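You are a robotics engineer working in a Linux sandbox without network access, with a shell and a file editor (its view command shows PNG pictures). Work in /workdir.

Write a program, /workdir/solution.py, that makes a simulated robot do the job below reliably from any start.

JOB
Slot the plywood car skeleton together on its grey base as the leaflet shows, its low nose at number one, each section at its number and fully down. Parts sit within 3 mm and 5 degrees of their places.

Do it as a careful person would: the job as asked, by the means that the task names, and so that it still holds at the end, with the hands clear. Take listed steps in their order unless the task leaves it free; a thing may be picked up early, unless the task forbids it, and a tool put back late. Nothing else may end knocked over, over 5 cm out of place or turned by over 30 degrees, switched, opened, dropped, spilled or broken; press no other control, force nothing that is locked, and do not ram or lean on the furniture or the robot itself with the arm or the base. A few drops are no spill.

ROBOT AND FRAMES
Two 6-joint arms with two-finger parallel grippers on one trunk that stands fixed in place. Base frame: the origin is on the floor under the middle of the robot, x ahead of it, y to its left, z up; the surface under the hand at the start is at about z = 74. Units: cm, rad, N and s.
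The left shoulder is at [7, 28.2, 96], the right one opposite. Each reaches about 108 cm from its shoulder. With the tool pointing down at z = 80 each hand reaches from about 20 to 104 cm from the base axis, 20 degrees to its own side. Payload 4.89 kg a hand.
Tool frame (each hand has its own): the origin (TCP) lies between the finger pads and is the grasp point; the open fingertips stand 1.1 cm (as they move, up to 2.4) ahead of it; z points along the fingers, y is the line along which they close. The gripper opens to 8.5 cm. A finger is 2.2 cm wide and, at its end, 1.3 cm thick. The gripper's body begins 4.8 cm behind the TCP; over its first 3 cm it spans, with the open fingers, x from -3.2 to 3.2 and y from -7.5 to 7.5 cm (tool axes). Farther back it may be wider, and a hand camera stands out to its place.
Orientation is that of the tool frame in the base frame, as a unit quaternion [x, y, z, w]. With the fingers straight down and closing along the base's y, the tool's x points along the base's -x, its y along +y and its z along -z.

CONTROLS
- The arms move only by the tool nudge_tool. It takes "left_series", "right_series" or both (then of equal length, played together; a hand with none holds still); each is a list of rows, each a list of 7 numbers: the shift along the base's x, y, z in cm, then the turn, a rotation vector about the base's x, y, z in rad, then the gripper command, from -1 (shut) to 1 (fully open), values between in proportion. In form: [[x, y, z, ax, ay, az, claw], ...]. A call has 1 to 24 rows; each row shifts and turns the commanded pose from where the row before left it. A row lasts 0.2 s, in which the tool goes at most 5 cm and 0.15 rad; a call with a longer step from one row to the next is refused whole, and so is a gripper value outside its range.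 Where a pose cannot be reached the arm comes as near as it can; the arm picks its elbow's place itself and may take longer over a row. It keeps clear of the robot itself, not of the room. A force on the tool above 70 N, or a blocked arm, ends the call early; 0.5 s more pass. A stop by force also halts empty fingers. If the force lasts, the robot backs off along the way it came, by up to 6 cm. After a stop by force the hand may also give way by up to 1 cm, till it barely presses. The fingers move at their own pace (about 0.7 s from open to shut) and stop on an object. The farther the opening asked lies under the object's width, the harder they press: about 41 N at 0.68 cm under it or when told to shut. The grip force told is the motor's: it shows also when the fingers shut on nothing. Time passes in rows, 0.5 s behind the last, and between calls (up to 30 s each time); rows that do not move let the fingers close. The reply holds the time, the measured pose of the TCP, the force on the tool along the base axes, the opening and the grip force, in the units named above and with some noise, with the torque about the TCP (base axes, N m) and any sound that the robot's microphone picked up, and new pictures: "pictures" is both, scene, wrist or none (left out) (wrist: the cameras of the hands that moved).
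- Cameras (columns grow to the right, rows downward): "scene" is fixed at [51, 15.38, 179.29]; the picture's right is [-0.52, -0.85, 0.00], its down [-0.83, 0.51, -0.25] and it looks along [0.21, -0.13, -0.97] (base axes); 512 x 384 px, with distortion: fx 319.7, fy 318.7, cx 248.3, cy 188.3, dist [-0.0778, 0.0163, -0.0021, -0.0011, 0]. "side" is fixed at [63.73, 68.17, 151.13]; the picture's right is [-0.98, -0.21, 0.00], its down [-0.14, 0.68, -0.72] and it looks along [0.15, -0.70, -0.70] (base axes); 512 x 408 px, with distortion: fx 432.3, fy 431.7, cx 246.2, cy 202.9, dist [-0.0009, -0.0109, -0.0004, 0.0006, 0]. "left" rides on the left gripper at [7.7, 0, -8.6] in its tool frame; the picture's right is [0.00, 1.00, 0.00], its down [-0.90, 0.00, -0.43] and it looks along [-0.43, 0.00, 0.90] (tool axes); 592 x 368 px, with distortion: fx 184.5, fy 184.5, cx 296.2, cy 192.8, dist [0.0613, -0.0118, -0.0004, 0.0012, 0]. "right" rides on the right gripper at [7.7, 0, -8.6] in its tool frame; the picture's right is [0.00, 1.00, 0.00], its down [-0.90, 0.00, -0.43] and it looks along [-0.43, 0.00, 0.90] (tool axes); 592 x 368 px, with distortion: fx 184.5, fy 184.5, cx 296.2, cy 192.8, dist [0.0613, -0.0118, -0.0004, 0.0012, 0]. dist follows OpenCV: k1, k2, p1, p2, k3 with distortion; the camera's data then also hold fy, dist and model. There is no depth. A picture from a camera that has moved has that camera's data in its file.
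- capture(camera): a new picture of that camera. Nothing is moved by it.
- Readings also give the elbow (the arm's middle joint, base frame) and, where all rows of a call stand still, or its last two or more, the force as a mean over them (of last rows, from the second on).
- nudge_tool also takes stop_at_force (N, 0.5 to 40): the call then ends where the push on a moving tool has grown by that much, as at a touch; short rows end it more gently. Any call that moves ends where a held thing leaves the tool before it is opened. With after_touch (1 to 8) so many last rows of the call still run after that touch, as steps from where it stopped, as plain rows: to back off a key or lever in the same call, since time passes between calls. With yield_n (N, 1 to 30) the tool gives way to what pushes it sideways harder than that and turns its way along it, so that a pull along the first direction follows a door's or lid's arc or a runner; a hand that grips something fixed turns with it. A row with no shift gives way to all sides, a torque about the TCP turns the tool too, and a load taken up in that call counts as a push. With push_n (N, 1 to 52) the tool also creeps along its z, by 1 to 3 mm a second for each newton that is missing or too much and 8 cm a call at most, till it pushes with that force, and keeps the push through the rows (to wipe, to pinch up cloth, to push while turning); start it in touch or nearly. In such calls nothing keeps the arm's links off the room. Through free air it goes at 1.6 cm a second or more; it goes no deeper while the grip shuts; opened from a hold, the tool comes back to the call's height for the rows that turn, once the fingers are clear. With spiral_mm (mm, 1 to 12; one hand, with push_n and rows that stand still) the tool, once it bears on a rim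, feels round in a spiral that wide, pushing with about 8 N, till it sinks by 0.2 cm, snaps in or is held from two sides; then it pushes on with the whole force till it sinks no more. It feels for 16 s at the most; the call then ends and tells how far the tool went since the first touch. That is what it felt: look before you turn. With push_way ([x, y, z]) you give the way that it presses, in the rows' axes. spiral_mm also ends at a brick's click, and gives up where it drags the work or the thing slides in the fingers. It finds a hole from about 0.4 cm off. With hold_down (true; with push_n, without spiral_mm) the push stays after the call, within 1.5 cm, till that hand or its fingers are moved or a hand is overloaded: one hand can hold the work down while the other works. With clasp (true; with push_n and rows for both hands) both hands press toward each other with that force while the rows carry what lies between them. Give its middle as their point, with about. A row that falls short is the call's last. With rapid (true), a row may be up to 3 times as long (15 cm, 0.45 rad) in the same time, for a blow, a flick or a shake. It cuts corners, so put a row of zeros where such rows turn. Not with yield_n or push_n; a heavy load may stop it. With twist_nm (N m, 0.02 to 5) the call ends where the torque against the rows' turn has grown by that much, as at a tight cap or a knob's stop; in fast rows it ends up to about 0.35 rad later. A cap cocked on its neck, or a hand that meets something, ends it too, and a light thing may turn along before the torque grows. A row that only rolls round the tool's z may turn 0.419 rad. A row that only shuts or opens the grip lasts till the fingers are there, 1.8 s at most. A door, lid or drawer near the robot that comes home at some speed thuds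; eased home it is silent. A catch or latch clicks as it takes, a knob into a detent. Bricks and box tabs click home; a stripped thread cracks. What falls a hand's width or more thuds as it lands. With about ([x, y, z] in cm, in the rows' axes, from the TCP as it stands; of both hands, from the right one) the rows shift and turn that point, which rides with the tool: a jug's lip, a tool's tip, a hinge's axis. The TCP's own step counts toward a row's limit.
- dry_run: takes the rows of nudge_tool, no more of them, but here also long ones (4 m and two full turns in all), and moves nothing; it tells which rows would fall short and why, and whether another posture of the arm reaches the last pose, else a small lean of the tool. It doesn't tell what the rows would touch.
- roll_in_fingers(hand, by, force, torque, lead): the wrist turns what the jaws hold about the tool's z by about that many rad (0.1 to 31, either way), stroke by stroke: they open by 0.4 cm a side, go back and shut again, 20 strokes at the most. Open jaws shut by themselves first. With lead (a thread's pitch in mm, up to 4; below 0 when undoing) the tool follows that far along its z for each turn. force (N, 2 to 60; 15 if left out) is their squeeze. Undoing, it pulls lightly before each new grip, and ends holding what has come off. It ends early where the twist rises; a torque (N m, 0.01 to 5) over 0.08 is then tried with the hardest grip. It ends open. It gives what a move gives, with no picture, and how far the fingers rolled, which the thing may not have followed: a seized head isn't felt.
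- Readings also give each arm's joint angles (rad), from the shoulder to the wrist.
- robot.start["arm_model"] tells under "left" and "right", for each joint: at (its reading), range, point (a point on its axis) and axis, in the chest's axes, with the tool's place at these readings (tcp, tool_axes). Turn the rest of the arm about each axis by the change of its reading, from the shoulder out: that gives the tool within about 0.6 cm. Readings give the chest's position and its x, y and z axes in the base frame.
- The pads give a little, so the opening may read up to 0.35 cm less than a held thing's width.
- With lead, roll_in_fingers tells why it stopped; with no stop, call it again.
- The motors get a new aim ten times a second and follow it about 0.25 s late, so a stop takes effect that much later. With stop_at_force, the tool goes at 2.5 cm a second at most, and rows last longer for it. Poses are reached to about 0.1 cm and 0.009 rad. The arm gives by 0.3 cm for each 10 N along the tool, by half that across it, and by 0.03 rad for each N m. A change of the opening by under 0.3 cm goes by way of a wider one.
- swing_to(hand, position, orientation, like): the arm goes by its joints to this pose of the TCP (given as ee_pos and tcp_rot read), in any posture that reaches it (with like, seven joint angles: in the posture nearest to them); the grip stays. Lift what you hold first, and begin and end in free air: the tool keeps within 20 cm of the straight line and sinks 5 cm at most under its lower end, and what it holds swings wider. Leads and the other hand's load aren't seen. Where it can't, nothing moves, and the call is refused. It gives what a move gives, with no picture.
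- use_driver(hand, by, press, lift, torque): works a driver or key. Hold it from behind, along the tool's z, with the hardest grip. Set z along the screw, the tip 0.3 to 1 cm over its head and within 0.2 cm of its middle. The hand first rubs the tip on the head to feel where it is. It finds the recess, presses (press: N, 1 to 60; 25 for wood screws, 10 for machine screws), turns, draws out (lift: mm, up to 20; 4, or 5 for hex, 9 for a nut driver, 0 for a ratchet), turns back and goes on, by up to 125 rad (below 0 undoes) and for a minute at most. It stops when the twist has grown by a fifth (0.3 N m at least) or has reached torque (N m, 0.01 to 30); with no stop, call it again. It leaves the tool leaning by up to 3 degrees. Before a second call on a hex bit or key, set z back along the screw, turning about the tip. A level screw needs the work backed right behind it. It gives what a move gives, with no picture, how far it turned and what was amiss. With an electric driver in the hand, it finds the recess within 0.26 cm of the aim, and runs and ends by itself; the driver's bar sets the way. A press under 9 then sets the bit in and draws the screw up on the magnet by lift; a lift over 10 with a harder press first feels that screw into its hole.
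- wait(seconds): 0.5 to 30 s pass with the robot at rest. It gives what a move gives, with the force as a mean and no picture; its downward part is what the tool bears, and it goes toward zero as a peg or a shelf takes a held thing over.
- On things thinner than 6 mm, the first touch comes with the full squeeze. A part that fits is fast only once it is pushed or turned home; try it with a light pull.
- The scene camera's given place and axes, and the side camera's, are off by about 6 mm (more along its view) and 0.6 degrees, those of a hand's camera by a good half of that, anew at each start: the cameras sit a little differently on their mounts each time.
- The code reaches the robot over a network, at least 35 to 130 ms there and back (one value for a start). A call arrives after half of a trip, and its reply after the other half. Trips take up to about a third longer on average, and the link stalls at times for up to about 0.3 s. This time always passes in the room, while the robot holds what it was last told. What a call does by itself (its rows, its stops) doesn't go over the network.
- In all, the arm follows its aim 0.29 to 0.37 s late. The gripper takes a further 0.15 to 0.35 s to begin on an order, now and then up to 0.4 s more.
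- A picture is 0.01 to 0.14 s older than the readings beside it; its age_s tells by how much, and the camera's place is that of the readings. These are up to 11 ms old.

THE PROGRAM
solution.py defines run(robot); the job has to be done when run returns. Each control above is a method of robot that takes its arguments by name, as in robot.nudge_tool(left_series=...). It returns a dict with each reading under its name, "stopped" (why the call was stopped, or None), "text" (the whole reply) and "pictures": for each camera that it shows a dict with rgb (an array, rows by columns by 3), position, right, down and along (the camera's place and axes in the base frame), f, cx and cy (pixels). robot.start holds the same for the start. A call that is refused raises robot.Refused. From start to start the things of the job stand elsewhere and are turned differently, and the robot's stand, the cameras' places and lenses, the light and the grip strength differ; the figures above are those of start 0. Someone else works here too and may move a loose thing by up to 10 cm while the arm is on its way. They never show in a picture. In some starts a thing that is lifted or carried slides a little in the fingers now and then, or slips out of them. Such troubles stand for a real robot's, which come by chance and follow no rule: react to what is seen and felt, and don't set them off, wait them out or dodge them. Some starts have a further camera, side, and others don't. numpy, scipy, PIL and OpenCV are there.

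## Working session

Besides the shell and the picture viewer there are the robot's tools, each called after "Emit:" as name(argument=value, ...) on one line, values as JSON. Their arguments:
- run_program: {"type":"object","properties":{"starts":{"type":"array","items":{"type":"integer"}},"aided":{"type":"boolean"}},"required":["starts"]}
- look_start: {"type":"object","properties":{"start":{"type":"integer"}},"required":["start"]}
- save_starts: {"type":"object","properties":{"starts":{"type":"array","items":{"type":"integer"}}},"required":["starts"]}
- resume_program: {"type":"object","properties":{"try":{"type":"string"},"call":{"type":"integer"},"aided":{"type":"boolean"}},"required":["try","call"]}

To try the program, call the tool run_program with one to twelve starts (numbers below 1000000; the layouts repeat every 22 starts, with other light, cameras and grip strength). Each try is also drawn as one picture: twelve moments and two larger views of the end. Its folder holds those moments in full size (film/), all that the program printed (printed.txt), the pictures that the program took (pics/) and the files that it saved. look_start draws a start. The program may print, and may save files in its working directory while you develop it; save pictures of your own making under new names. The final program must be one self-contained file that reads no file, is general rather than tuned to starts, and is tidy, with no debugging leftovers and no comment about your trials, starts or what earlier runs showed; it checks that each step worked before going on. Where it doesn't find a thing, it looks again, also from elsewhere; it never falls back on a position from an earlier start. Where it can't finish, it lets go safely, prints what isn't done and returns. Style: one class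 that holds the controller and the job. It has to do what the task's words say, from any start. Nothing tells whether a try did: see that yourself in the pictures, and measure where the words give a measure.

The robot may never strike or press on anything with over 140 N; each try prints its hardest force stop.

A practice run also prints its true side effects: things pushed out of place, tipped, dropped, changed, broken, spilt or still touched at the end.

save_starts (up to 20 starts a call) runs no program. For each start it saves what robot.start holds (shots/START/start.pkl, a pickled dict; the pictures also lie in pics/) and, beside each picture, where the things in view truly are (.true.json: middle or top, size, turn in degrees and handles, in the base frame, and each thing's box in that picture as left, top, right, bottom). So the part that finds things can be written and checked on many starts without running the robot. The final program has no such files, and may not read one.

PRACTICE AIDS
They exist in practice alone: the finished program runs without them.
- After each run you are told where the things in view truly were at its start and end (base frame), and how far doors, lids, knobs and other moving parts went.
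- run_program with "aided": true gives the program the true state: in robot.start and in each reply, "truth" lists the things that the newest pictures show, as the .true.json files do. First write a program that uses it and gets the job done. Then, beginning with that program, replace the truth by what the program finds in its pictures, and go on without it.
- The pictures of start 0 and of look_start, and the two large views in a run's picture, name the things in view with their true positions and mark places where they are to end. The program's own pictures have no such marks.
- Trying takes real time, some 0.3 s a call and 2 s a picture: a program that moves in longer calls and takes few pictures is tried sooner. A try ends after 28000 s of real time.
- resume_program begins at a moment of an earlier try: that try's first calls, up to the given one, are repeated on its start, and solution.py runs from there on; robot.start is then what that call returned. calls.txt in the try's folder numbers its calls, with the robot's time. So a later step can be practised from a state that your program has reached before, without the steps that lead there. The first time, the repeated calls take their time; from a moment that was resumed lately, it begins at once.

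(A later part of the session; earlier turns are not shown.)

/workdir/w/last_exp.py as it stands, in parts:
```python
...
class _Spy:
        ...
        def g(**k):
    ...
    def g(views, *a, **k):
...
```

```bash
cd /workdir && cat w/slips.py; python3 w/slips.py 2>&1 | tail -60 | cut -c1-200
```

```text
import glob,re,sys
for f in sorted(glob.glob('/workdir/runs/0[12][0-9]_*/log.txt')+glob.glob('/workdir/runs/03*/log.txt')):
    L=open(f).read().split('\n'); cur=''; drop=-99; t0=None; grip=None
    for i,l in enumerate(L):
        if l.startswith('== place'): cur=l[9:]
        if 'DROP' in l: drop=i
        m=re.match(r'#\d+ t(\d+) .* g([\d.]+) .*-> \[(.*?)\].* o([\d.]+) ([\d.]+)N',l)
        if m:
            if float(m[5])>20 and float(m[4])>0.2 and grip is None: grip=int(m[1])
            if float(m[5])<5 and float(m[2])>0.9: grip=None
            last=m
        if l.startswith('!! place') and 'slipped' in l and i-drop>9:
            print(f.split('/')[-2],cur[:32],'after',int(last[1])-(grip or 0),'s at',last[3]); grip=None
019_start5 plate the far side profile after 2 s at 17.88 16.3   9.92
020_start13 plate the far side profile after 6 s at  2.96  2.52 23.05
020_start13 plate the far side profile after 7 s at -5.58 10.39 24.29
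020_start15 plate the near side profile after 298 s at  8.01 13.7  20.78
020_start8 plate the near side profile after 4 s at  7.64 15.52  6.32
021_start14 plate the far side profile after 6 s at 14.51 -2.1  25.54
021_start14 plate the near side profile after 6 s at 20.56 -3.38 24.87
021_start14 wheel the far rear wheel after 8 s at  19.88 -11.65  17.43
022_start31 wheel the far front wheel after 8 s at  -4.   -20.67  17.58
022_start31 plate section 6 after 7 s at  1.76 11.3  24.08
022_start37 plate the far side profile after 7 s at 11.61 -2.01 25.72
022_start37 plate section 4 after 6 s at  8.41 19.72 24.78
022_start41 plate the far side profile after 4 s at  3.64  1.49 15.2 
022_start41 wheel the near rear wheel after 12 s at  -5.53 -10.69  17.08
022_start45 wheel the far front wheel after 7 s at   4.59 -22.41  16.76
022_start45 wheel the far rear wheel after 12 s at   7.42 -17.37  17.6 
022_start47 wheel the far rear wheel after 7 s at   6.92 -23.16  17.92
022_start48 wheel the far rear wheel after 6 s at   1.84 -35.39  17.6 
022_start48 plate section 4 after 8 s at  2.54  4.16 24.6 
025_start58 wheel the near front wheel after 13 s at -5.51 -9.28  9.94
026_start14 wheel the near front wheel after 8 s at  11.96 -28.61   5.34
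026_start3 wheel the far front wheel after 7 s at  7.75 10.52  7.67
026_start9 wheel the far rear wheel after 16 s at  5.81 -1.65 12.71
027_start10 wheel the near rear wheel after 1023 s at  -6.14 -10.48   6.4 
027_start13 plate the near side profile after 2 s at 20.65  3.97 12.22
027_start13 plate the near side profile after 512 s at -0.02 10.78 21.91
027_start13 wheel the far front wheel after 1263 s at   0.2  -23.05   5.09
027_start19 plate the near side profile after 459 s at -3.16  9.35 24.49
027_start9 plate the near side profile after 513 s at -1.76  9.24 23.47
028_start69 plate section 6 after 12 s at  0.67 22.72 13.86
028_start75 plate section 3 after 7 s at 20.45 28.86 15.39
029_start0 wheel the far rear wheel after 547 s at   7.8  -23.94   5.33
029_start14 wheel the far rear wheel after 586 s at   7.52 -22.79   6.1 
029_start17 wheel the far front wheel after 290 s at  7.39 10.55  6.18
029_start19 wheel the near rear wheel after 810 s at  -7.06 -16.09   6.27
029_start7 wheel the near rear wheel after 969 s at  -5.66 -10.49   6.22
030_start0 wheel the far rear wheel after 331 s at   8.61 -26.4    5.27
030_start3 plate the far side profile after 97 s at 15.14 -2.08 13.49
030_start7 plate section 6 after 1610 s at  1.78 28.92 11.97
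030_start9 plate section 6 after 2292 s at -6.96 18.45 11.32
031_start0 plate the far side profile after 106 s at 15.09  2.48 12.87
031_start16 plate section 2 after 830 s at  8.26 20.47  4.69
031_start18 plate section 1 after 721 s at -2.24 29.11  7.41
031_start19 plate section 5 after 1985 s at  1.17 16.05 21.79
032_start14 wheel the near front wheel after 415 s at  -5.48 -20.91   6.47
032_start14 plate section 5 after 1542 s at -0.8  22.53 14.78
032_start14 plate section 6 after 1909 s at  3.93 16.11 23.81
032_start15 plate section 5 after 1731 s at 14.34 22.67  4.61
032_start3 plate section 5 after 2086 s at 16.35 28.93 12.73
032_start5 wheel the near rear wheel after 484 s at  -5.75 -15.17   6.41
032_start7 plate section 1 after 1075 s at  0.29 19.26 18.97
032_start9 plate section 3 after 1010 s at  3.06 20.79 11.23
033_start0 plate the far side profile after 218 s at 15.07  2.93 12.79
034_start89 wheel the near front wheel after 390 s at  -5.39 -15.08   9.83
034_start91 wheel the far rear wheel after 333 s at   7.76 -22.49   5.3 
034_start92 wheel the near rear wheel after 564 s at  -7.29 -13.11   6.21
034_start93 plate the near side profile after 154 s at 18.27  3.81 13.82
034_start93 wheel the far front wheel after 392 s at   7.28 -15.42   6.22
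034_start94 wheel the near front wheel after 407 s at  -5.53 -19.06   6.04
034_start95 plate the far side profile after 105 s at 15.07 -2.53 13.43
```

```bash
cd /workdir && ls runs | tr '\n' ' ' | cut -c1-1500; echo; ls runs/034_start89; cat src/zz_drops.txt; cat mkdrop.sh; sed -n 1,125p src/f_lost.py
```

```text
002_start1 003_start0 004_start0 005_start0 006_start0 007_start1 007_start12 007_start14 007_start16 007_start18 007_start2 007_start3 007_start4 007_start6 007_start8 008_start0 009_start0 009_start3 010_start0 010_start3 011_start0 011_start2 011_start4 012_start0 012_start1 012_start3 013_start10 013_start11 013_start12 013_start13 013_start14 013_start2 013_start4 013_start5 013_start6 013_start7 013_start8 013_start9 014_start15 014_start16 014_start17 014_start18 014_start19 014_start22 014_start23 014_start24 014_start25 014_start26 014_start27 014_start28 015_start0 015_start11 015_start12 015_start7 016_start11 016_start12 016_start7 017_start11 018_start0 018_start1 018_start10 018_start11 018_start12 018_start14 018_start16 018_start18 018_start3 018_start6 018_start7 018_start8 019_start0 019_start1 019_start10 019_start11 019_start2 019_start3 019_start4 019_start5 019_start6 019_start7 019_start8 019_start9 020_start12 020_start13 020_start14 020_start15 020_start16 020_start17 020_start18 020_start2 020_start3 020_start4 020_start5 020_start8 021_start1 021_start10 021_start11 021_start12 021_start14 021_start16 021_start2 021_start4 021_start5 021_start6 021_start7 021_start9 022_start30 022_start31 022_start33 022_start35 022_start36 022_start37 022_start39 022_start40 022_start41 022_start45 022_start47 022_start48 023_start0 023_start1 023_start5 023_start6 024_start0 024_start1 024_start2 024_start5 024_start6 025_start49 025_start50 025_start51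 025_start

calls.txt
film
film.png
log.txt
ov_036_10_standing.jpg
ov_036_11_standing.jpg
ov_036_12_standing.jpg
ov_036_13_standing.jpg
ov_036_14_standing.jpg
ov_036_1_standing.jpg
ov_036_2_standing.jpg
ov_036_3_standing.jpg
ov_036_4_standing.jpg
ov_036_5_standing.jpg
ov_036_6_standing.jpg
ov_036_7_standing.jpg
ov_036_8_standing.jpg
ov_036_9_standing.jpg
ov_038_15_standing.jpg
ov_045_16_facing.jpg
ov_047_17_facing.jpg
ov_061_18_plate.jpg
ov_061_19_plate.jpg
ov_061_20_plate.jpg
ov_061_21_plate.jpg
ov_061_22_plate.jpg
ov_061_23_plate.jpg
ov_064_24_standing.jpg
ov_071_25_facing.jpg
ov_073_26_facing.jpg
ov_086_27_plate.jpg
ov_086_28_plate.jpg
ov_086_29_plate.jpg
ov_086_30_plate.jpg
ov_086_31_plate.jpg
ov_086_32_plate.jpg
ov_109_33_wheel.jpg
ov_112_34_wheel.jpg
ov_121_35_wheel.jpg
ov_134_36_wheel.jpg
ov_138_37_wheel.jpg
ov_140_38_wheel.jpg
ov_148_39_wheel.jpg
ov_156_40_wheel.jpg
ov_159_41_wheel.jpg
ov_162_42_wheel.jpg
ov_202_43_wheel.jpg
ov_204_44_wheel.jpg
ov_213_45_wheel.jpg
ov_222_46_wheel.jpg
pics
printed.txt
solution.py
state.pkl

# ---- dev: practise recovery by opening the fingers on the way
_DROP = {}; _RNG = [None]; _INHAUL = [False]
_haul = SkeletonBuilder.haul; _follow = SkeletonBuilder.follow
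def _haul_drop(b, hand, goal, *a):
    name = getattr(b.loads[hand], 'name', None) or [p.name for p in b.pockets if not p.placed][0]
    _INHAUL[0] = name if _DROP.get(name, 0) > 0 and name in [x[1].name for x in b.unfinished()[:1]] else False
    try: _haul(b, hand, goal, *a)
    finally: _INHAUL[0] = False
def _follow_drop(b, hand, poses, **guard):
    if not _INHAUL[0]: return _follow(b, hand, poses, **guard)
    name = _INHAUL[0]; _DROP[name] -= 1
    steps = steps_through([b.pose(hand)] + poses + [poses[-1]] * 3)
    k = _RNG[0].integers(0, len(steps) - 2)
    g = min((b.opening(hand) + 0.6) / 4.25 - 1, 1); c = float(b.gapes[hand] / 4.25 - 1)
    rows = [list(map(float, st)) + [c if i < k else float(g)] for i, st in enumerate(steps[:k + 2])]
    _log('   DROP', name, k, len(steps))
    for f in range(0, len(rows), 24): b.readings = b.robot.nudge_tool(**{hand + '_series': rows[f:f + 24]}, **guard)
    b.readings = b.robot.wait(seconds=1.0)
    b.play(hand, [STILL] * 6)
    return _follow(b, hand, poses[k + 2:], **guard)
SkeletonBuilder.haul = _haul_drop; SkeletonBuilder.follow = _follow_drop
_unf = SkeletonBuilder.unfinished; _bld = SkeletonBuilder.build
def _build(b):
    rng = _RNG[0] = np.random.default_rng(int(abs(b.readings['left_ee_pos'][0]) * 1000) + _SEED)
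    _DROP.clear(); keep = {'A': 2, 'B': 6, 'C': 13}[_MODE[-1]]
    for m, stage in zip('ABC', (b.profiles, b.pockets, b.sections)):
        for p in stage: _DROP[p.name] = int(m in _MODE)
    names = [p.name for p in (b.profiles + b.pockets + b.sections)[:keep]]
    SkeletonBuilder.unfinished = lambda s: [x for x in _unf(s) if x[1].name in names and s.readings['time'] < 2300 and (len(x[1].setbacks) < 8 or x[0] is s.profiles or (s.holder() and (x[0] is s.pockets or s.loads[s.holder()] is x[1])))]
    _bld(b); b.look('scene')
SkeletonBuilder.build = _build
#!/bin/sh
# mkdrop.sh MODE SEED
cd /workdir; ./mk.sh; printf "\n_MODE='$1'; _SEED=$2\n" >> solution.py; cat src/zz_drops.txt >> solution.py; python3 -m py_compile solution.py


# ------------------------------------------------- finding a plate in any pose

GRAIN = 0.35
DISC_DROP, DISC_RADIUS = 1.3, 0.9


def edge_tensors(view):
    """For each pixel a tensor T, such that t T t is high where an edge along the direction t shows there."""
    logs = cv2.GaussianBlur(np.log(view.image + 20), None, 0.7)
    rises = np.gradient(logs, axis=1) + 1j * np.gradient(logs, axis=0)
    doubled = np.sum(rises ** 2, 2)
    strength, angle = np.sqrt(np.abs(doubled)).astype(np.float32), np.angle(doubled) / 2
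    weight = np.clip(strength / 0.05 - 0.3, 0, 1) * (strength / (cv2.dilate(strength, np.ones((3, 3))) + 1e-6)) ** 4
    rows, columns = np.indices(angle.shape)
    rays = unit(np.dstack([(np.dstack([columns, rows]) - view.centre) / view.focal, np.ones_like(angle)]))
    across = unit(np.cross(rays, np.dstack([-np.sin(angle), np.cos(angle), 0 * angle])))
    along, across = np.cross(across, rays) @ view.pose[:3, :3].T, across @ view.pose[:3, :3].T
    tensors = (weight * view.free)[..., None] * (pair_products(along) - pair_products(across))
    return cv2.GaussianBlur(tensors.astype(np.float32), None, 1.0)


def pair_products(vectors):
    """The products of the parts of vectors, scaled so that two such rows multiply to the squared dot product."""
    return np.concatenate([vectors ** 2, 2 ** 0.5 * vectors * np.roll(vectors, 1, -1)], -1)


def disc_likeness(view, colour):
    """For each pixel, how much it looks like a small patch of a colour on plywood."""
    logs = np.log(view.image + 20)
    wanted = np.log(colour + 20) - np.log(CUT_EDGE + 20)
    change = cv2.GaussianBlur(logs, None, 1.5) - np.log(cv2.medianBlur(view.image.astype(np.uint8), 25) + 20.0)
    miss = change - 0.8 * wanted
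    scale = np.hypot(norm(chroma(wanted)), 0.3 * wanted.mean())
    return np.clip(1 - np.hypot(norm(chroma(miss), axis=2), 0.3 * miss.mean(2)) / scale / 0.8, 0, 1).astype(np.float32)


def evidence(views, plates, colour, cells):
    """What the views show in each cell that the known plates do not explain: edge tensors, and the colour."""
    rims = np.concatenate([carry(plate.pose, plate.points) for plate in plates] + [np.zeros((0, 3))])
    total, count = np.zeros(cells.shape[:-1] + (7,), np.float32), np.full(cells.shape[:-1], 2.0, np.float32)
    for view in views:
        fresh = altered(view, free=view.free * (depth_map(view, rims, 5) == FAR))
        patches = 0 * view.free if colour is None else disc_likeness(view, colour)
        local = carry(inv(view.pose), cells).astype(np.float32)
        places = pixels(view, local)
        shown = in_sight(fresh, places, norm(local, axis=-1))
        total[shown] += sample(np.dstack([edge_tensors(fresh), patches]), places[shown])
        count += shown
    return total / count[..., None]


def search_plate(views, kit, plate, others):
    """Likely poses of a plate that is somewhere on the table, the best first.

    Poses are drawn at random around its last known one, and then climb up the evidence.
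    """
    random = np.random.default_rng(int(views[-1].image.sum()))
    ranges = (np.arange(low, high, GRAIN) for low, high in carry(kit, [(-14, -32, -2.8), (34, 50, 17)]).T)
    cells = np.stack(np.meshgrid(*ranges, indexing="ij"), -1)
    local = carry(inv(kit), cells)
    buried = local[..., 2] < support(local) - 0.3
    field = evidence(views, others, plate.colour, cells)
    anchor = (plate.tops.max() / 2 if plate.colour is None else plate.tops.max() - DISC_DROP) * UP
    every = len(plate.points) // 70
    points, along = plate.points[::every] - anchor, plate.along[::every]

    def scores(table, axes, places):
        def at(spots):
            index = np.round((spots - cells[0, 0, 0]) / GRAIN).astype(np.int32)
            return table[np.ravel_multi_index(np.moveaxis(index, -1, 0), buried.shape, mode="clip")]

        frames = axes.transpose(0, 2, 1)
        tensors = at(points @ frames + places[:, None])[..., :6]
        return np.einsum("nkc,nkc->n", tensors, pair_products(along @ frames)) / len(points) + 0.3 * at(places)[:, 6]

    shifts, turns = ((25, 1.5, 8), (1.2, 0.025, 0.04)) if plate.colour is None else ((35, 35, 15), (9, 9, 9))
    middle = (*carry(plate.pose, anchor)[:2], kit[2, 3] + 4)
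    chance = ~buried / np.prod(1 + ((cells - middle) / shifts) ** 2, -1) ** 2
    chance = (chance * (1.0 if plate.colour is None else field[..., 6] ** 4 + 1e-12)).ravel()
    places = cells.reshape(-1, 3)[random.choice(len(chance), 60000, p=chance / chance.sum())]
    axes = plate.pose[:3, :3] @ Rotation.from_euler("xyz", turns * random.standard_t(2, places.shape)).as_matrix()
    sway = 1.3 / np.array([plate.tops.max() / 2, plate.xs[-1], plate.xs[-1]])
    for blur, count, rounds in ((0.8, 2000, 40), (0.45, 500, 50), (0.2, 150, 60)):
        table = gaussian_filter(field, (blur / GRAIN,) * 3 + (0,)) * (1 + 3 * blur)
        table[[0, -1]] = table[:, [0, -1]] = table[:, :, -1] = 0
        table[buried, :3] = -0.5
        table = table.reshape(-1, 7)
        best = np.concatenate([scores(table, axes[k:k + 5000], places[k:k + 5000]) for k in range(0, len(axes), 5000)])
        ranked = np.argsort(-best)
        kinds = np.round(np.c_[places, 3 * axes[:, :, 2]][ranked] / blur)
        kept = ranked[np.resize(np.sort(np.unique(kinds, axis=0, return_index=True)[1]), count)]
        axes, places, best = axes[kept], places[kept], best[kept]
        for _ in range(rounds):
            steps = random.normal(0, blur, (count, 6)) * (random.random((count, 6)) < 0.5)
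            tried = axes @ Rotation.from_rotvec(sway * steps[:, 3:]).as_matrix(), places + steps[:, :3]
            gains = scores(table, *tried)
            better = gains > best
            axes[better], places[better], best[better] = tried[0][better], tried[1][better], gains[better]
    poses = np.tile(np.eye(4), (count, 1, 1))
    poses[:, :3, :3], poses[:, :3, 3] = axes, places - axes @ anchor
    distinct = []
    for pose in poses[np.argsort(-best)]:
        if all(misfit(plate, pose, other) > 0.7 + 0.15 * len(distinct) for other in distinct):
            distinct.append(pose)
    return distinct


def locate_plate(views, kit, plate, others):
    """How well the views show a plate at best, and where. Its last pose, its home and its place are tried first."""
    def score(pose, shares):
        facing = np.abs(unit(carry(inv(pose), [view.pose[:3, 3] for view in views]))[:, 1])
        return mean_of_best(shares * (facing > 0.12), 4) * all(norm((pose - other.pose)[:3, 3]) > 0.35 for other in others)

    def best_fit(guesses):
        fits = [fit_plate(views, plate, guess, 0.6, [plate_outline]) for guess in guesses]
        return max([(score(*fit), fit[0]) for fit in fits], key=first)

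    fit = best_fit([plate.pose] + [match_crest(views, plate, [holder])[1] for holder in kit @ [plate.home, plate.seats[0]]])
    return fit if fit[0] > 0.72 else max(fit, best_fit(search_plate(views, kit, plate, others)[:16]), key=first)
```

```bash
cd /workdir && cat > w/wdrops.py <<'E'
import glob,re,sys
pats=sys.argv[1:] or ['025','026','027','028','029','030','032','034']
for f in sorted(sum([glob.glob(f'/workdir/runs/{p}_*/log.txt') for p in pats],[])):
    L=open(f).read().split('\n'); cur=''; drop=-99
    for i,l in enumerate(L):
        if l.startswith('== place'): cur=l[9:]
        if 'DROP' in l: drop=i
        m=re.match(r'#\d+ t(\d+) .* g([\d.]+) .*-> \[(.*?)\].* o([\d.]+) ([\d.]+)N',l)
        if m: last=m
        if l.startswith('!! place_wheel') and 'slipped' in l:
            nxt=None
            for k in range(i+1,len(L)):
                if 'plan_wheel' in L[k] and 'None' not in L[k]:
                    fit=next((x for x in L[k:k+12] if 'fit_wheel' in x and ' at ' in x),'')
                    nxt=re.sub(r'x\[.*?\] ','',fit.split(' at ')[-1])[:50]; break
                if 'no wheel' in L[k]: nxt='NONE'; break
                if L[k].startswith('== place_plate'): nxt='seated';break
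            print(f.split('/')[-2],cur[10:22],'H' if i-drop<=9 else 'nat','at',last[3],'->',nxt, '| LOST' if any('no wheel' in x for x in L[i:]) else '')
E
python3 w/wdrops.py 029 027 034 032 030| cut -c1-150
```

```text
027_start0 far front wh H at  -5.85 -20.61   5.82 -> [ 21.92 -26.59   1.55] y[-0.84, 0.54, 0.01] z[0.01 | LOST
027_start0 far rear whe H at   7.53 -13.63   7.33 -> [ -5.34 -21.62   1.54] y[-0.71, 0.7, -0.0] z[-0.24 | LOST
027_start0 near front w H at  -7.02 -28.73   5.12 -> NONE | LOST
027_start10 far front wh H at  19.85 -22.98   5.51 -> [ 20.37 -22.82   1.53] y[-0.99, -0.16, -0.0] z[-0. 
027_start10 far rear whe H at  11.42 -23.03   4.83 -> [ 30.53 -17.89   0.76] y[-0.91, 0.41, 0.01] z[-0.0 
027_start10 near front w H at  11.14 -21.48   4.29 -> [ 10.99 -21.    -0.1 ] y[0.04, -0.11, 0.99] z[0.01 
027_start10 near rear wh nat at  -6.14 -10.48   6.4  -> None 
027_start11 far front wh H at   0.29 -22.95   5.57 -> [  7.21 -26.05   1.54] y[-0.95, 0.32, 0.0] z[0.0,  
027_start11 far rear whe H at  19.99 -23.74   6.02 -> [  0.25 -23.31   1.51] y[-0.55, -0.84, -0.0] z[-0. 
027_start11 near front w H at  -5.81 -22.77   8.65 -> [ -9.21 -22.85  -0.49] y[-0.01, -0.0, 1.0] z[0.3,  
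027_start11 near rear wh H at  28.16 -21.02   3.27 -> [ 28.17 -17.7   -1.26] y[-0.0, -0.01, 1.0] z[-0.8, 
027_start12 far front wh H at 7.44 7.61 7.36 -> [7.44 5.77 2.76] y[-1.0, 0.0, 0.01] z[0.01, 0.17,  
027_start12 far rear whe H at   7.69 -10.49   6.72 -> [ -0.35 -35.83   0.74] y[-0.76, 0.65, 0.0] z[0.0,  
027_start12 near front w H at -5.47  4.72  7.55 -> [-5.59  1.8   2.78] y[-1.0, -0.01, 0.0] z[0.0, 0.0 
027_start12 near rear wh H at  -5.76 -18.92   5.8  -> [ -5.75 -22.57   1.56] y[-1.0, 0.05, -0.01] z[-0.0 
027_start13 far front wh H at   7.96 -35.37   6.69 -> [ -2.57 -21.63   1.53] y[-0.29, -0.96, -0.01] z[-0 
027_start13 far front wh nat at   0.2  -23.05   5.09 -> [ 22.62 -34.8    0.73] y[-0.6, 0.8, 0.01] z[0.0, - 
027_start13 far rear whe H at   7.95 -14.29   7.27 -> [ -0.41 -20.6    0.14] y[-0.02, -0.23, 0.97] z[-0. 
027_start14 far front wh H at -11.65  -3.38   3.97 -> [ -1.21 -33.5    0.74] y[-0.82, 0.57, -0.0] z[-0.0 | LOST
027_start14 far rear whe H at  31.2  -23.42   4.55 -> [-10.8   -3.58  -0.06] y[-0.47, 0.01, 0.88] z[-0.6 | LOST
027_start14 near front w H at   1.2  -27.45   5.48 -> [  9.26 -32.56  -0.76] y[-0.02, -0.19, 0.98] z[0.0 | LOST
027_start19 far front wh H at   8.36 -34.03   3.94 -> [ -7.09 -34.56   0.74] y[-0.28, 0.96, 0.01] z[0.0, 
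027_start19 far rear whe H at   7.95 -14.65   6.69 -> [ 29.77 -27.35   0.78] y[-1.0, -0.08, 0.01] z[0.01 
027_start6 far front wh H at  7.48 -7.69  7.66 -> [ 16.04 -24.61   1.51] y[-0.98, 0.22, 0.0] z[0.08, 
027_start6 near front w H at -5.54 -8.8   7.34 -> [  3.65 -35.7   -1.27] y[-0.0, 0.0, 1.0] z[0.25, - 
027_start7 far front wh H at   7.39 -35.23   3.85 -> [ -1.52 -26.22   1.54] y[-0.51, -0.86, -0.01] z[-0 | LOST
027_start7 near front w H at -5.47 -9.58  6.81 -> [  4.67 -37.35  -1.24] y[-0.0, -0.0, 1.0] z[0.24,  | LOST
029_start0 far front wh H at  -5.64 -23.92   4.97 -> [ 19.08 -35.8    0.69] y[-1.0, 0.07, 0.01] z[0.01, | LOST
029_start0 far rear whe H at   7.98 -13.09   7.18 -> [ 21.79 -26.6    1.52] y[-0.84, 0.54, 0.01] z[0.01 | LOST
029_start0 far rear whe nat at   7.8  -23.94   5.33 -> [ 12.66 -25.79   0.3 ] y[0.28, 0.0, 0.96] z[-0.75, | LOST
029_start0 near front w H at -6.98  2.34  6.53 -> NONE | LOST
029_start11 far front wh H at  -5.34 -22.91   4.9  -> [ -5.31 -22.89   1.49] y[-0.2, 0.98, 0.0] z[0.0, - 
029_start11 far rear whe H at   7.64 -26.15   5.41 -> [ 21.99 -24.04   1.5 ] y[-0.05, 1.0, 0.01] z[0.0,  
029_start11 near front w H at  -5.43 -19.76   5.47 -> [ -5.04 -22.39   1.5 ] y[1.0, 0.01, -0.01] z[0.01, 
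029_start11 near rear wh H at  26.94 -22.91   3.34 -> [ 27.04 -19.57  -1.27] y[-0.01, -0.0, 1.0] z[-0.88 
029_start13 far front wh H at   7.2  -29.1    9.39 -> [ 11.03 -17.75   1.55] y[0.97, -0.24, -0.0] z[0.0, | LOST
029_start13 far rear whe H at  -2.95 -23.47   5.26 -> [ 21.1  -35.06   0.74] y[-0.62, 0.79, 0.0] z[0.0,  | LOST
029_start13 near front w H at  -1.98 -24.25   5.53 -> [ -1.51 -21.    -0.5 ] y[-0.0, 0.0, 1.0] z[0.02, - | LOST
029_start14 far front wh H at   0.51 -33.74   4.15 -> [  0.14 -33.96   0.78] y[0.93, 0.37, 0.01] z[-0.01 | LOST
029_start14 far rear whe H at  30.79 -23.31   4.59 -> [-12.12  -3.74   0.62] y[-1.0, -0.04, 0.01] z[0.01 | LOST
029_start14 far rear whe nat at   7.52 -22.79   6.1  -> [  6.07 -21.54   1.56] y[-1.0, -0.03, 0.01] z[0.02 | LOST
029_start14 near front w H at  30.06 -13.72   4.44 -> [27.76 -6.53 -1.26] y[-0.0, 0.01, 1.0] z[-0.83, -0 | LOST
029_start17 far front wh nat at  7.39 10.55  6.18 -> [ 26.19 -24.93   0.68] y[-0.9, -0.44, 0.01] z[0.01 
029_start17 far rear whe H at   9.26 -24.95   5.44 -> [ 17.02 -36.22   0.67] y[-0.87, -0.5, 0.0] z[0.0,  
029_start17 near front w H at   4.5  -23.39   4.61 -> [ 23.3  -34.42   0.72] y[-0.98, -0.18, 0.01] z[0.0 
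029_start17 near rear wh H at   4.98 -23.23   4.5  -> [  5.85 -22.05  -0.46] y[0.02, -0.0, 1.0] z[0.08,  
029_start18 far front wh H at   9.19 -21.14  10.03 -> [25.45  4.14  0.77] y[-0.99, 0.14, -0.01] z[-0.01, 
029_start18 far rear whe H at   7.75 -13.79   6.98 -> [  8.04 -16.79   2.73] y[-0.98, -0.18, 0.01] z[0.0 
029_start18 near front w H at  15.09 -23.08   4.77 -> [ 14.93 -20.79   1.56] y[0.12, -0.99, -0.0] z[0.0, 
029_start18 near rear wh H at  -5.57 -26.54   4.82 -> [ -5.56 -33.01   0.81] y[1.0, -0.09, 0.0] z[-0.0,  
029_start19 far front wh H at   7.28 -34.66   4.58 -> [ -7.88 -35.21   0.73] y[-0.28, 0.96, 0.01] z[0.0, 
029_start19 far rear whe H at   7.72 -34.6    4.49 -> [  0.67 -29.29   1.51] y[-1.0, 0.02, -0.0] z[-0.0, 
029_start19 near front w H at -5.38 -8.31  5.82 -> [-10.62 -12.06  -0.01] y[-0.49, 0.0, 0.87] z[0.67, 
029_start19 near rear wh H at  -0.98 -35.1    3.96 -> [  6.23 -35.13  -1.25] y[-0.01, -0.01, 1.0] z[-0.5 
029_start19 near rear wh nat at  -7.06 -16.09   6.27 -> [ -5.11 -16.54   2.76] y[-1.0, -0.05, 0.01] z[0.01 
029_start2 far front wh H at  7.37 -1.19  7.42 -> [ 7.23 -0.93  2.78] y[1.0, -0.01, 0.0] z[-0.0, 0.3 
029_start2 far rear whe H at  16.79 -24.69   5.36 -> [-10.17 -36.42   0.75] y[0.9, -0.43, 0.0] z[-0.0,  
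029_start2 near front w H at  -5.27 -13.46   6.73 -> [ -5.35 -14.36   2.78] y[-1.0, 0.01, 0.01] z[0.01, 
029_start2 near rear wh H at  18.43 -23.5    3.94 -> [ 19.11 -22.58  -0.02] y[-0.01, 0.18, 0.98] z[0.03 
029_start3 far front wh H at  -0.26 -35.23   4.05 -> [ 22.32 -23.5    1.52] y[-0.99, 0.16, 0.0] z[0.0,  
029_start3 far rear whe H at   6.29 -23.24   5.39 -> [28.46 -1.94  0.79] y[-0.86, 0.51, -0.01] z[-0.1,  
029_start3 near front w H at   3.83 -21.84   5.49 -> [ -3.76 -33.03  -0.79] y[-0.0, -0.16, 0.99] z[-0.0 
029_start3 near rear wh H at   4.46 -23.39   6.38 -> [  4.39 -20.9   -0.47] y[-0.01, -0.01, 1.0] z[0.16 
029_start7 far front wh H at   7.39 -19.57   5.31 -> [ -4.17 -35.78   0.75] y[0.88, -0.47, 0.0] z[-0.0, 
029_start7 far rear whe H at   7.96 -10.5    6.61 -> [ 10.31 -10.29   0.73] y[0.46, -0.01, 0.89] z[-0.8 
029_start7 near front w H at -5.24  7.32  6.27 -> [-5.32  4.58  2.71] y[-0.99, 0.15, 0.01] z[0.01, - 
029_start7 near rear wh nat at  -5.66 -10.49   6.22 -> [ -5.35 -14.68   2.72] y[-0.98, 0.2, -0.0] z[-0.0, 
029_start8 far front wh H at  7.48 -0.34  7.3  -> [  7.26 -29.17   1.54] y[0.07, 1.0, 0.01] z[-0.0,  
029_start8 far rear whe H at  7.8  -4.73  6.54 -> [ 7.08 -4.73  2.74] y[1.0, 0.01, -0.0] z[0.0, -0.1 
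029_start8 near front w H at  29.37 -23.31   3.2  -> [14.99  5.8  -0.45] y[-0.0, -0.01, 1.0] z[0.25, -0 
029_start8 near rear wh H at  29.76 -23.8    3.21 -> [ 30.14 -21.02  -1.26] y[-0.0, -0.0, 1.0] z[-0.95, 
029_start9 far front wh H at   7.42 -36.96   3.86 -> [  6.21 -23.51   1.53] y[0.04, 1.0, 0.01] z[-0.0,  | LOST
029_start9 far rear whe H at  -0.01 -23.63   6.98 -> [ -1.89 -24.24   1.51] y[0.79, 0.61, 0.01] z[-0.01 | LOST
029_start9 near front w H at   3.09 -40.19   3.35 -> [ 25.47 -17.9    0.73] y[-0.98, -0.21, 0.01] z[0.0 | LOST
029_start9 near rear wh H at  -0.49 -40.43   3.7  -> NONE | LOST
030_start0 far rear whe nat at   8.61 -26.4    5.27 -> [ 19.12 -35.71   0.66] y[-1.0, 0.07, 0.01] z[0.01, 
032_start14 near front w nat at  -5.48 -20.91   6.47 -> [ -5.29 -20.47   1.6 ] y[-1.0, -0.01, -0.01] z[-0. 
032_start5 near rear wh nat at  -5.75 -15.17   6.41 -> [-11.04 -17.17  -0.19] y[-0.43, -0.01, 0.9] z[-0.9 
034_start89 near front w nat at  -5.39 -15.08   9.83 -> [ 23.09 -28.71   1.61] y[-0.96, 0.27, 0.01] z[0.01 | LOST
034_start91 far rear whe nat at   7.76 -22.49   5.3  -> [ -7.62 -35.22   0.74] y[-0.4, 0.92, 0.01] z[0.0,  
034_start92 near rear wh nat at  -7.29 -13.11   6.21 -> NONE | LOST
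034_start93 far front wh nat at   7.28 -15.42   6.22 -> [  7.21 -15.9    2.78] y[0.99, -0.11, 0.0] z[-0.0, 
034_start94 near front w nat at  -5.53 -19.06   6.04 -> [  3.16 -35.37  -1.25] y[-0.01, -0.01, 1.0] z[0.69 | LOST
```

View /workdir/runs/034_start92/film.png

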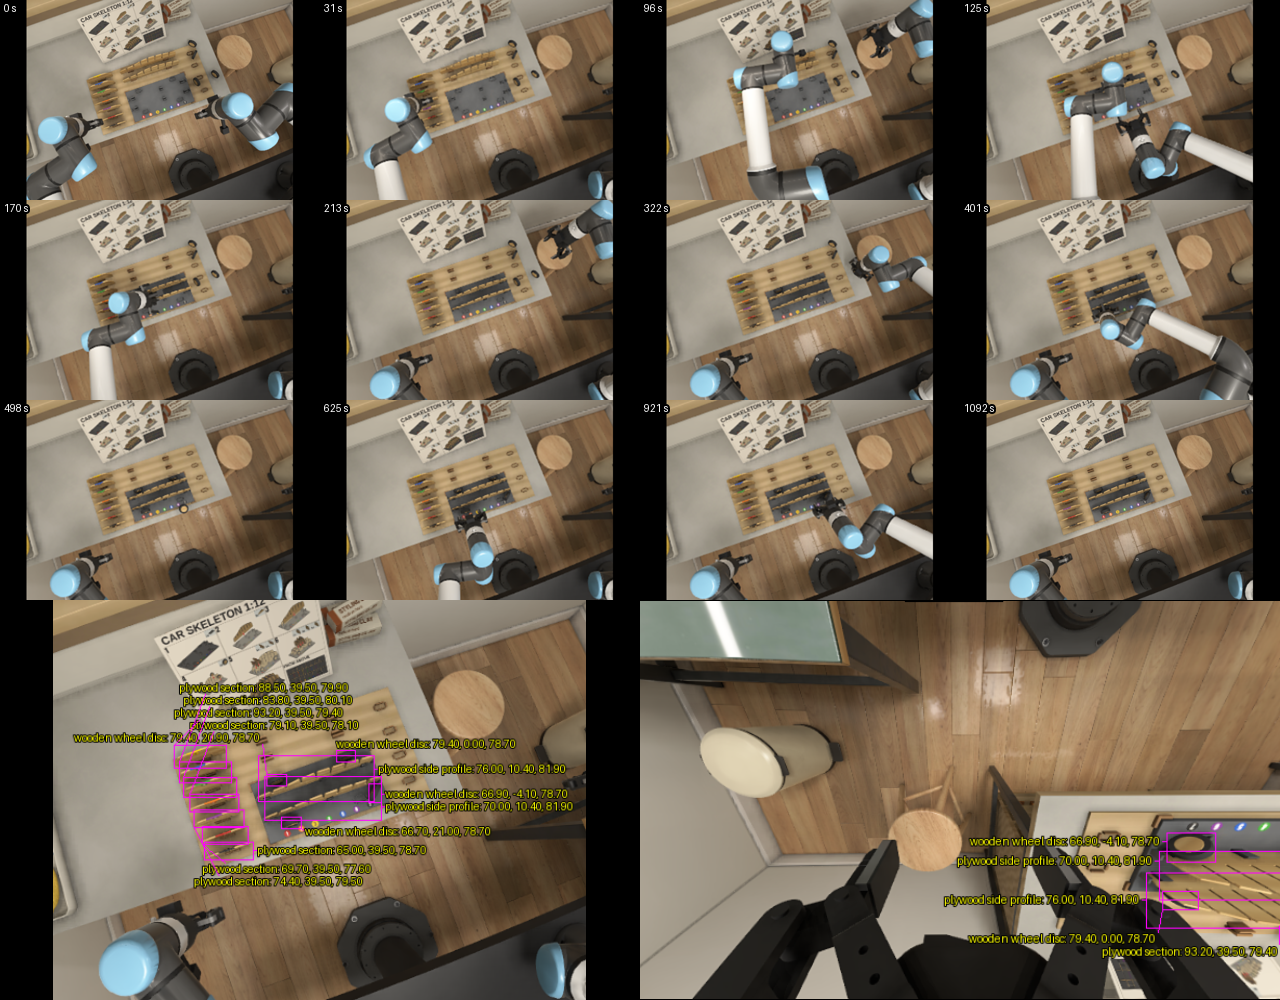

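```bash
cd /workdir && awk 'NR>=432' runs/034_start92/log.txt | grep -v "^#" | cut -c1-210 | head -40; awk 'NR>=340 && NR<432' runs/034_start92/log.txt | grep -v "^#" | cut -c1-210 | tail -32
```

```text
!! place_wheel RuntimeError('it slipped out of the fingers')
== inspect
   fit_base  moved [ 0.01 -0.01  0.  ] [ 0.    0.   -0.05]
   fit_plate the far side profile share [0.62 0.67 0.75 0.   0.61 0.64 0.66 0.74 0.77] moved [-0.04  0.1   0.03] [ 0.01 -0.02 -0.04] misfit 0.11 at [ 3.9  -0.04  0.03] x[0.0, 1.0, 0.0] y[-1.0, 0.0, 0.0] z[0.0, 
   fit_plate the far side profile share [0.62 0.68 0.75 0.   0.61 0.63 0.67 0.74 0.77] moved [-0.04  0.1  -0.87] [ 0.02 -0.01 -0.04] misfit 0.88 at [ 3.9  -0.04  0.03] x[0.0, 1.0, 0.0] y[-1.0, 0.0, 0.0] z[0.0, 
   fit_plate the far side profile share [0.61 0.68 0.76 0.   0.61 0.61 0.67 0.74 0.77] moved [-0.04  0.1  -1.77] [ 0.03 -0.01 -0.04] misfit 1.78 at [ 3.9  -0.04  0.03] x[0.0, 1.0, 0.0] y[-1.0, 0.0, 0.0] z[0.0, 
   fit_plate the near side profile share [0.7  0.13 0.72 0.   0.59 0.66 0.36 0.28 0.7 ] moved [-0.03  0.08  0.06] [-0.05  0.01 -0.02] misfit 0.10 at [-2.08 -0.03  0.06] x[0.0, 1.0, -0.0] y[-1.0, 0.0, -0.0] z[-0
   fit_plate the near side profile share [0.7  0.13 0.7  0.   0.59 0.67 0.37 0.29 0.7 ] moved [-0.03  0.08 -0.84] [-0.05  0.   -0.01] misfit 0.85 at [-2.08 -0.03  0.06] x[0.0, 1.0, -0.0] y[-1.0, 0.0, -0.0] z[-0
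   fit_plate the near side profile share [0.28 0.1  0.44 0.   0.29 0.24 0.37 0.09 0.31] moved [ 0.05 -0.29  0.08] [-4.65 -0.98  0.38] misfit 0.36 at [-1.71  0.05  1.88] x[-0.01, 1.0, 0.02] y[-1.0, -0.01, -0.08]
== find_wheels
   fit_wheel  share 0.67 moved [0.   0.08 0.12] [0.53 0.   0.35]  at [ 7.32 10.5   2.82] x[-0.01, 1.0, 0.0] y[-1.0, -0.01, 0.01] z[0.01, 0.0, 1.0]
   fit_wheel  share 0.78 moved [0.02 0.08 0.06] [-0.03  0.    0.09]  at [-5.48 10.52  2.76] x[-0.0, 1.0, -0.0] y[-1.0, -0.0, -0.0] z[-0.0, -0.0, 1.0]
   fit_wheel  share 0.78 moved [ 0.02 -0.52  0.07] [-0.08 -0.    0.1 ]  at [-5.48 10.52  2.77] x[-0.0, 1.0, -0.0] y[-1.0, -0.0, -0.0] z[-0.0, -0.0, 1.0]
   fit_wheel  share 0.76 moved [ 0.   -0.12 -0.22] [0.39 0.   0.26]  at [-5.48 10.52  2.77] x[-0.0, 0.66, 0.75] y[-1.0, -0.0, -0.0] z[0.0, -0.75, 0.66]
   fit_wheel  share 0.78 moved [-0.01 -0.07 -0.17] [-0.12  0.    0.4 ]  at [ -5.24 -14.54   2.71] x[-0.54, 0.57, -0.62] y[-0.74, -0.68, 0.01] z[-0.41, 0.46, 0.78]
   fit_wheel  share 0.77 moved [ 0.   -0.03 -0.04] [0.06 0.   0.15]  at [-5.48 10.52  2.77] x[-0.0, 0.67, 0.75] y[-1.0, -0.0, -0.0] z[0.0, -0.75, 0.67]
   fit_wheel  share 0.78 moved [-0.01 -0.01  0.02] [-0.46  0.    0.23]  at [ -5.24 -14.54   2.71] x[-0.53, 0.57, -0.62] y[-0.74, -0.68, 0.01] z[-0.42, 0.47, 0.78]
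   fit_wheel  share 0.76 moved [-0.    0.06  0.11] [-0.26  0.    0.21]  at [-5.48 10.52  2.77] x[-0.0, 0.67, 0.74] y[-1.0, -0.0, -0.0] z[0.0, -0.74, 0.67]
   fit_wheel  share 0.78 moved [0.   0.07 0.26] [-0.99  0.    0.26]  at [ -5.24 -14.54   2.7 ] x[-0.53, 0.57, -0.62] y[-0.74, -0.68, 0.01] z[-0.42, 0.47, 0.78]
   fit_wheel  share 0.67 moved [-0.02 -0.27  1.18] [-1.19  0.    1.25]  at [ 7.32 10.5   2.84] x[0.01, 0.58, 0.81] y[1.0, 0.01, -0.02] z[-0.01, 0.81, -0.58]
   fit_wheel  share 0.78 moved [ 0.   -0.04 -0.17] [-0.31 -0.    0.34]  at [ -5.24 -14.54   2.72] x[-0.65, 0.71, 0.28] y[-0.74, -0.68, 0.01] z[0.2, -0.2, 0.96]
   fit_wheel  share 0.78 moved [-0.01  0.18  0.37] [-1.27  0.    0.33]  at [ -5.24 -14.54   2.71] x[-0.65, 0.71, 0.28] y[-0.74, -0.68, 0.01] z[0.2, -0.2, 0.96]
   fit_wheel  share 0.77 moved [ 0.   -0.07 -0.1 ] [ 0.66 -0.    0.05]  at [-5.48 10.52  2.76] x[-0.0, 0.99, 0.11] y[-1.0, -0.0, -0.0] z[-0.0, -0.11, 0.99]
   fit_wheel  share 0.78 moved [ 0.   -0.02 -0.03] [0.3  0.   0.03]  at [-5.48 10.52  2.76] x[-0.0, 0.99, 0.11] y[-1.0, -0.0, -0.0] z[-0.0, -0.11, 0.99]
   fit_wheel  share 0.66 moved [ 0.01 -0.05 -0.1 ] [-1.12  0.    0.13]  at [ 7.31 10.5   2.83] x[0.01, -0.93, 0.37] y[1.0, 0.0, -0.02] z[0.01, 0.37, 0.93]
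== place_wheel the near rear wheel
   plan_wheel None (3s)
   plan_wheel None (3s)
!! place_wheel RuntimeError('no wheel was found within reach')
== inspect
   fit_base  moved [-0.02  0.01  0.  ] [ 0.  0. -0.]
   fit_plate the far side profile share [0.58 0.69 0.81 0.76 0.64 0.65 0.7  0.   0.61] moved [-0.09  0.09  0.02] [-0.    0.21 -0.04] misfit 0.12 at [ 3.91 -0.09  0.02] x[0.0, 1.0, -0.0] y[-1.0, 0.0, -0.0] z[-0.
   fit_plate the far side profile share [0.58 0.7  0.8  0.76 0.64 0.66 0.71 0.   0.61] moved [-0.09  0.1  -0.88] [ 0.    0.22 -0.04] misfit 0.89 at [ 3.9  -0.09  0.02] x[0.0, 1.0, -0.0] y[-1.0, 0.0, 0.0] z[0.0,
   fit_plate the far side profile share [0.6  0.69 0.81 0.76 0.66 0.68 0.73 0.   0.62] moved [-0.08  0.09 -1.78] [ 0.01  0.17 -0.05] misfit 1.78 at [ 3.91 -0.08  0.02] x[0.0, 1.0, -0.0] y[-1.0, 0.0, 0.0] z[0.0,
   fit_plate the near side profile share [0.64 0.4  0.31 0.66 0.68 0.15 0.71 0.   0.58] moved [-0.06  0.09  0.06] [0.01 0.13 0.01] misfit 0.12 at [-2.09 -0.06  0.06] x[-0.0, 1.0, -0.0] y[-1.0, -0.0, 0.0] z[0.0,
   fit_plate the near side profile share [0.64 0.4  0.31 0.66 0.68 0.14 0.71 0.   0.58] moved [-0.06  0.09 -0.84] [-0.    0.13  0.01] misfit 0.84 at [-2.09 -0.06  0.06] x[-0.0, 1.0, -0.0] y[-1.0, -0.0, -0.0] z[
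   fit_plate the near side profile share [0.21 0.2  0.12 0.26 0.28 0.1  0.51 0.   0.29] moved [ 0.04 -0.32  0.13] [-4.01 -0.65 -0.71] misfit 0.32 at [-1.68  0.04  1.93] x[0.01, 1.0, 0.01] y[-1.0, 0.01, -0.07] z
== find_wheels
   fit_wheel  share 0.69 moved [-0.03  0.07  0.03] [0.08 0.   0.05]  at [ 7.33 10.47  2.73] x[-0.0, 1.0, 0.0] y[-1.0, -0.0, 0.0] z[0.0, 0.0, 1.0]
   fit_wheel  share 0.78 moved [-0.01  0.1   0.11] [-0.05 -0.   -0.16]  at [-5.5  10.49  2.81] x[0.0, 1.0, 0.0] y[-1.0, 0.0, -0.0] z[-0.0, 0.0, 1.0]
   fit_plate the far side profile share [0.57 0.69 0.75 0.   0.59 0.61 0.69 0.78 0.76] moved [-0.07  0.1  -0.84] [ 0.04  0.16 -0.09] misfit 0.85 at [ 3.9  -0.07  0.06] x[0.0, 1.0, -0.0] y[-1.0, 0.0, 0.0] z[0.0,
   fit_plate the far side profile share [0.57 0.69 0.75 0.   0.6  0.6  0.69 0.77 0.76] moved [-0.07  0.1  -1.74] [ 0.04  0.16 -0.09] misfit 1.74 at [ 3.9  -0.07  0.06] x[0.0, 1.0, -0.0] y[-1.0, 0.0, 0.0] z[0.0,
   fit_plate the near side profile share [0.68 0.14 0.65 0.   0.62 0.65 0.44 0.33 0.61] moved [-0.07  0.1   0.05] [ 0.08  0.1  -0.  ] misfit 0.12 at [-2.1  -0.07  0.05] x[0.0, 1.0, -0.0] y[-1.0, 0.0, 0.0] z[0.0
   fit_plate the near side profile share [0.68 0.14 0.65 0.   0.61 0.66 0.44 0.34 0.59] moved [-0.07  0.1  -0.85] [0.08 0.11 0.01] misfit 0.85 at [-2.1  -0.07  0.05] x[-0.0, 1.0, -0.0] y[-1.0, -0.0, 0.0] z[0.0,
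   fit_plate the near side profile share [0.29 0.11 0.42 0.   0.37 0.23 0.47 0.14 0.49] moved [ 0.01 -0.38  0.02] [-4.77 -0.27 -0.07] misfit 0.28 at [-1.62  0.01  1.82] x[0.0, 1.0, 0.0] y[-1.0, 0.0, -0.08] z[-0
== find_wheels
   fit_wheel  share 0.72 moved [-0.02  0.07  0.13] [0.31 0.   0.18]  at [ 7.33 10.48  2.83] x[-0.0, 1.0, 0.0] y[-1.0, -0.0, 0.01] z[0.01, 0.0, 1.0]
   fit_wheel  share 0.79 moved [0.   0.07 0.07] [-0.06  0.    0.04]  at [-5.47 10.5   2.77] x[-0.0, 1.0, -0.0] y[-1.0, -0.0, -0.0] z[-0.0, -0.0, 1.0]
   fit_wheel  share 0.78 moved [ 0.   -0.53  0.07] [-0.08  0.    0.04]  at [-5.47 10.5   2.77] x[-0.0, 1.0, -0.0] y[-1.0, -0.0, -0.0] z[-0.0, -0.0, 1.0]
   fit_wheel  share 0.91 moved [0.27 1.08 0.52] [ 0.35 -0.   24.26]  at [-11.23 -10.52  -0.22] x[0.91, -0.0, 0.41] y[-0.41, -0.01, 0.91] z[0.0, -1.0, -0.01]
   fit_wheel  share 0.91 moved [ 0.01 -0.03 -0.02] [ 2.06 -0.    0.07]  at [-11.22 -10.53  -0.21] x[0.04, -1.0, 0.01] y[-0.43, -0.01, 0.9] z[-0.9, -0.05, -0.43]
   fit_wheel  share 0.91 moved [ 0.01 -0.03 -0.01] [0.04 0.   0.18]  at [-11.22 -10.52  -0.21] x[0.06, -1.0, 0.02] y[-0.43, -0.01, 0.9] z[-0.9, -0.06, -0.43]
   fit_wheel  share 0.8 moved [ 0.01 -0.16 -0.29] [0.36 0.   0.75]  at [-5.47 10.5   2.77] x[0.0, 0.65, 0.76] y[-1.0, -0.0, 0.0] z[0.0, -0.76, 0.65]
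   fit_wheel  share 0.91 moved [-0.01 -0.01  0.02] [-1.72 -0.   -0.12]  at [-11.22 -10.52  -0.21] x[-0.18, 0.98, -0.08] y[-0.43, -0.01, 0.9] z[0.88, 0.19, 0.42]
   fit_wheel  share 0.92 moved [-0.01 -0.01  0.01] [-0.63 -0.   -0.18]  at [-11.22 -10.52  -0.21] x[-0.19, 0.98, -0.08] y[-0.43, -0.01, 0.9] z[0.88, 0.2, 0.42]
   fit_wheel  share 0.79 moved [-0.   -0.   -0.01] [-0.11 -0.    0.42]  at [-5.47 10.5   2.76] x[0.0, 0.66, 0.75] y[-1.0, 0.0, 0.0] z[0.0, -0.75, 0.66]
   fit_wheel  share 0.91 moved [-0.01  0.    0.02] [-1.64 -0.   -0.29]  at [-11.22 -10.53  -0.21] x[-0.39, 0.9, -0.18] y[-0.43, -0.01, 0.9] z[0.81, 0.43, 0.39]
   fit_wheel  share 0.91 moved [-0.01 -0.    0.01] [-0.65 -0.   -0.24]  at [-11.22 -10.53  -0.21] x[-0.4, 0.9, -0.18] y[-0.43, -0.01, 0.9] z[0.81, 0.44, 0.39]
   fit_wheel  share 0.79 moved [-0.01  0.08  0.14] [-0.4  -0.    0.32]  at [-5.47 10.5   2.76] x[0.0, 0.66, 0.75] y[-1.0, 0.0, 0.0] z[0.0, -0.75, 0.66]
   fit_wheel  share 0.9 moved [ 0.03 -0.54  0.57] [-2.12 -0.   -0.64]  at [-11.22 -10.53  -0.21] x[-0.66, -0.67, -0.32] y[-0.43, -0.0, 0.9] z[-0.61, 0.74, -0.29]
   fit_wheel  share 0.9 moved [ 0.03 -0.29  0.31] [-1.26 -0.   -0.6 ]  at [-11.22 -10.53  -0.21] x[-0.67, -0.67, -0.32] y[-0.43, -0.01, 0.9] z[-0.61, 0.74, -0.29]
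   fit_wheel  share 0.91 moved [ 0.   -0.05  0.04] [-0.28 -0.    0.05]  at [-11.22 -10.53  -0.21] x[0.9, -0.08, 0.43] y[-0.43, -0.01, 0.9] z[-0.07, -1.0, -0.04]
   fit_wheel  share 0.77 moved [ 0.   -0.02 -0.03] [ 0.43  0.   -0.08]  at [-5.47 10.5   2.77] x[-0.0, 1.0, 0.06] y[-1.0, -0.0, 0.0] z[0.0, -0.06, 1.0]
   fit_wheel  share 0.91 moved [-0.   -0.01 -0.  ] [-0.09 -0.    0.05]  at [-11.22 -10.52  -0.21] x[0.9, -0.07, 0.43] y[-0.43, -0.01, 0.9] z[-0.06, -1.0, -0.03]
   fit_wheel  share 0.76 moved [0.   0.04 0.05] [ 0.04  0.   -0.11]  at [-5.47 10.5   2.76] x[0.0, 1.0, 0.06] y[-1.0, 0.0, -0.0] z[-0.0, -0.06, 1.0]
   fit_wheel  share 0.9 moved [-0.    0.04  0.04] [-0.03  0.   -0.17]  at [-11.22 -10.52  -0.21] x[-0.9, 0.04, -0.43] y[-0.43, -0.01, 0.9] z[0.03, 1.0, 0.02]
   fit_wheel  share 0.71 moved [-0.01 -0.26 -0.58] [ 0.25 -0.   -0.23]  at [ 7.33 10.49  2.84] x[0.0, -0.93, 0.36] y[1.0, 0.0, -0.01] z[0.0, 0.36, 0.93]
   fit_wheel  share 0.71 moved [0.01 0.02 0.04] [-0.86 -0.    0.13]  at [ 7.33 10.49  2.83] x[0.01, -0.93, 0.36] y[1.0, 0.0, -0.01] z[0.0, 0.36, 0.93]
== place_wheel the near rear wheel
   plan_wheel (1s) cost=1.8 width=5.4 gape=7.2 hand=right index=15 grip [0.   1.74 0.44] [ 0.   -0.77 -0.64]
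   fit_wheel  share 0.96 moved [-0.01 -0.01  0.01] [ 0.   0.  -0.2]  at [-11.21 -10.53  -0.21] x[-0.01, 1.0, -0.0] y[-0.43, -0.0, 0.9] z[0.9, 0.01, 0.43]
   fit_wheel  share 0.96 moved [ 0.01  0.01 -0.01] [ 0.04  0.   -0.13]  at [-11.22 -10.53  -0.2 ] x[-0.01, 1.0, -0.01] y[-0.43, -0.0, 0.9] z[0.9, 0.01, 0.43]
```

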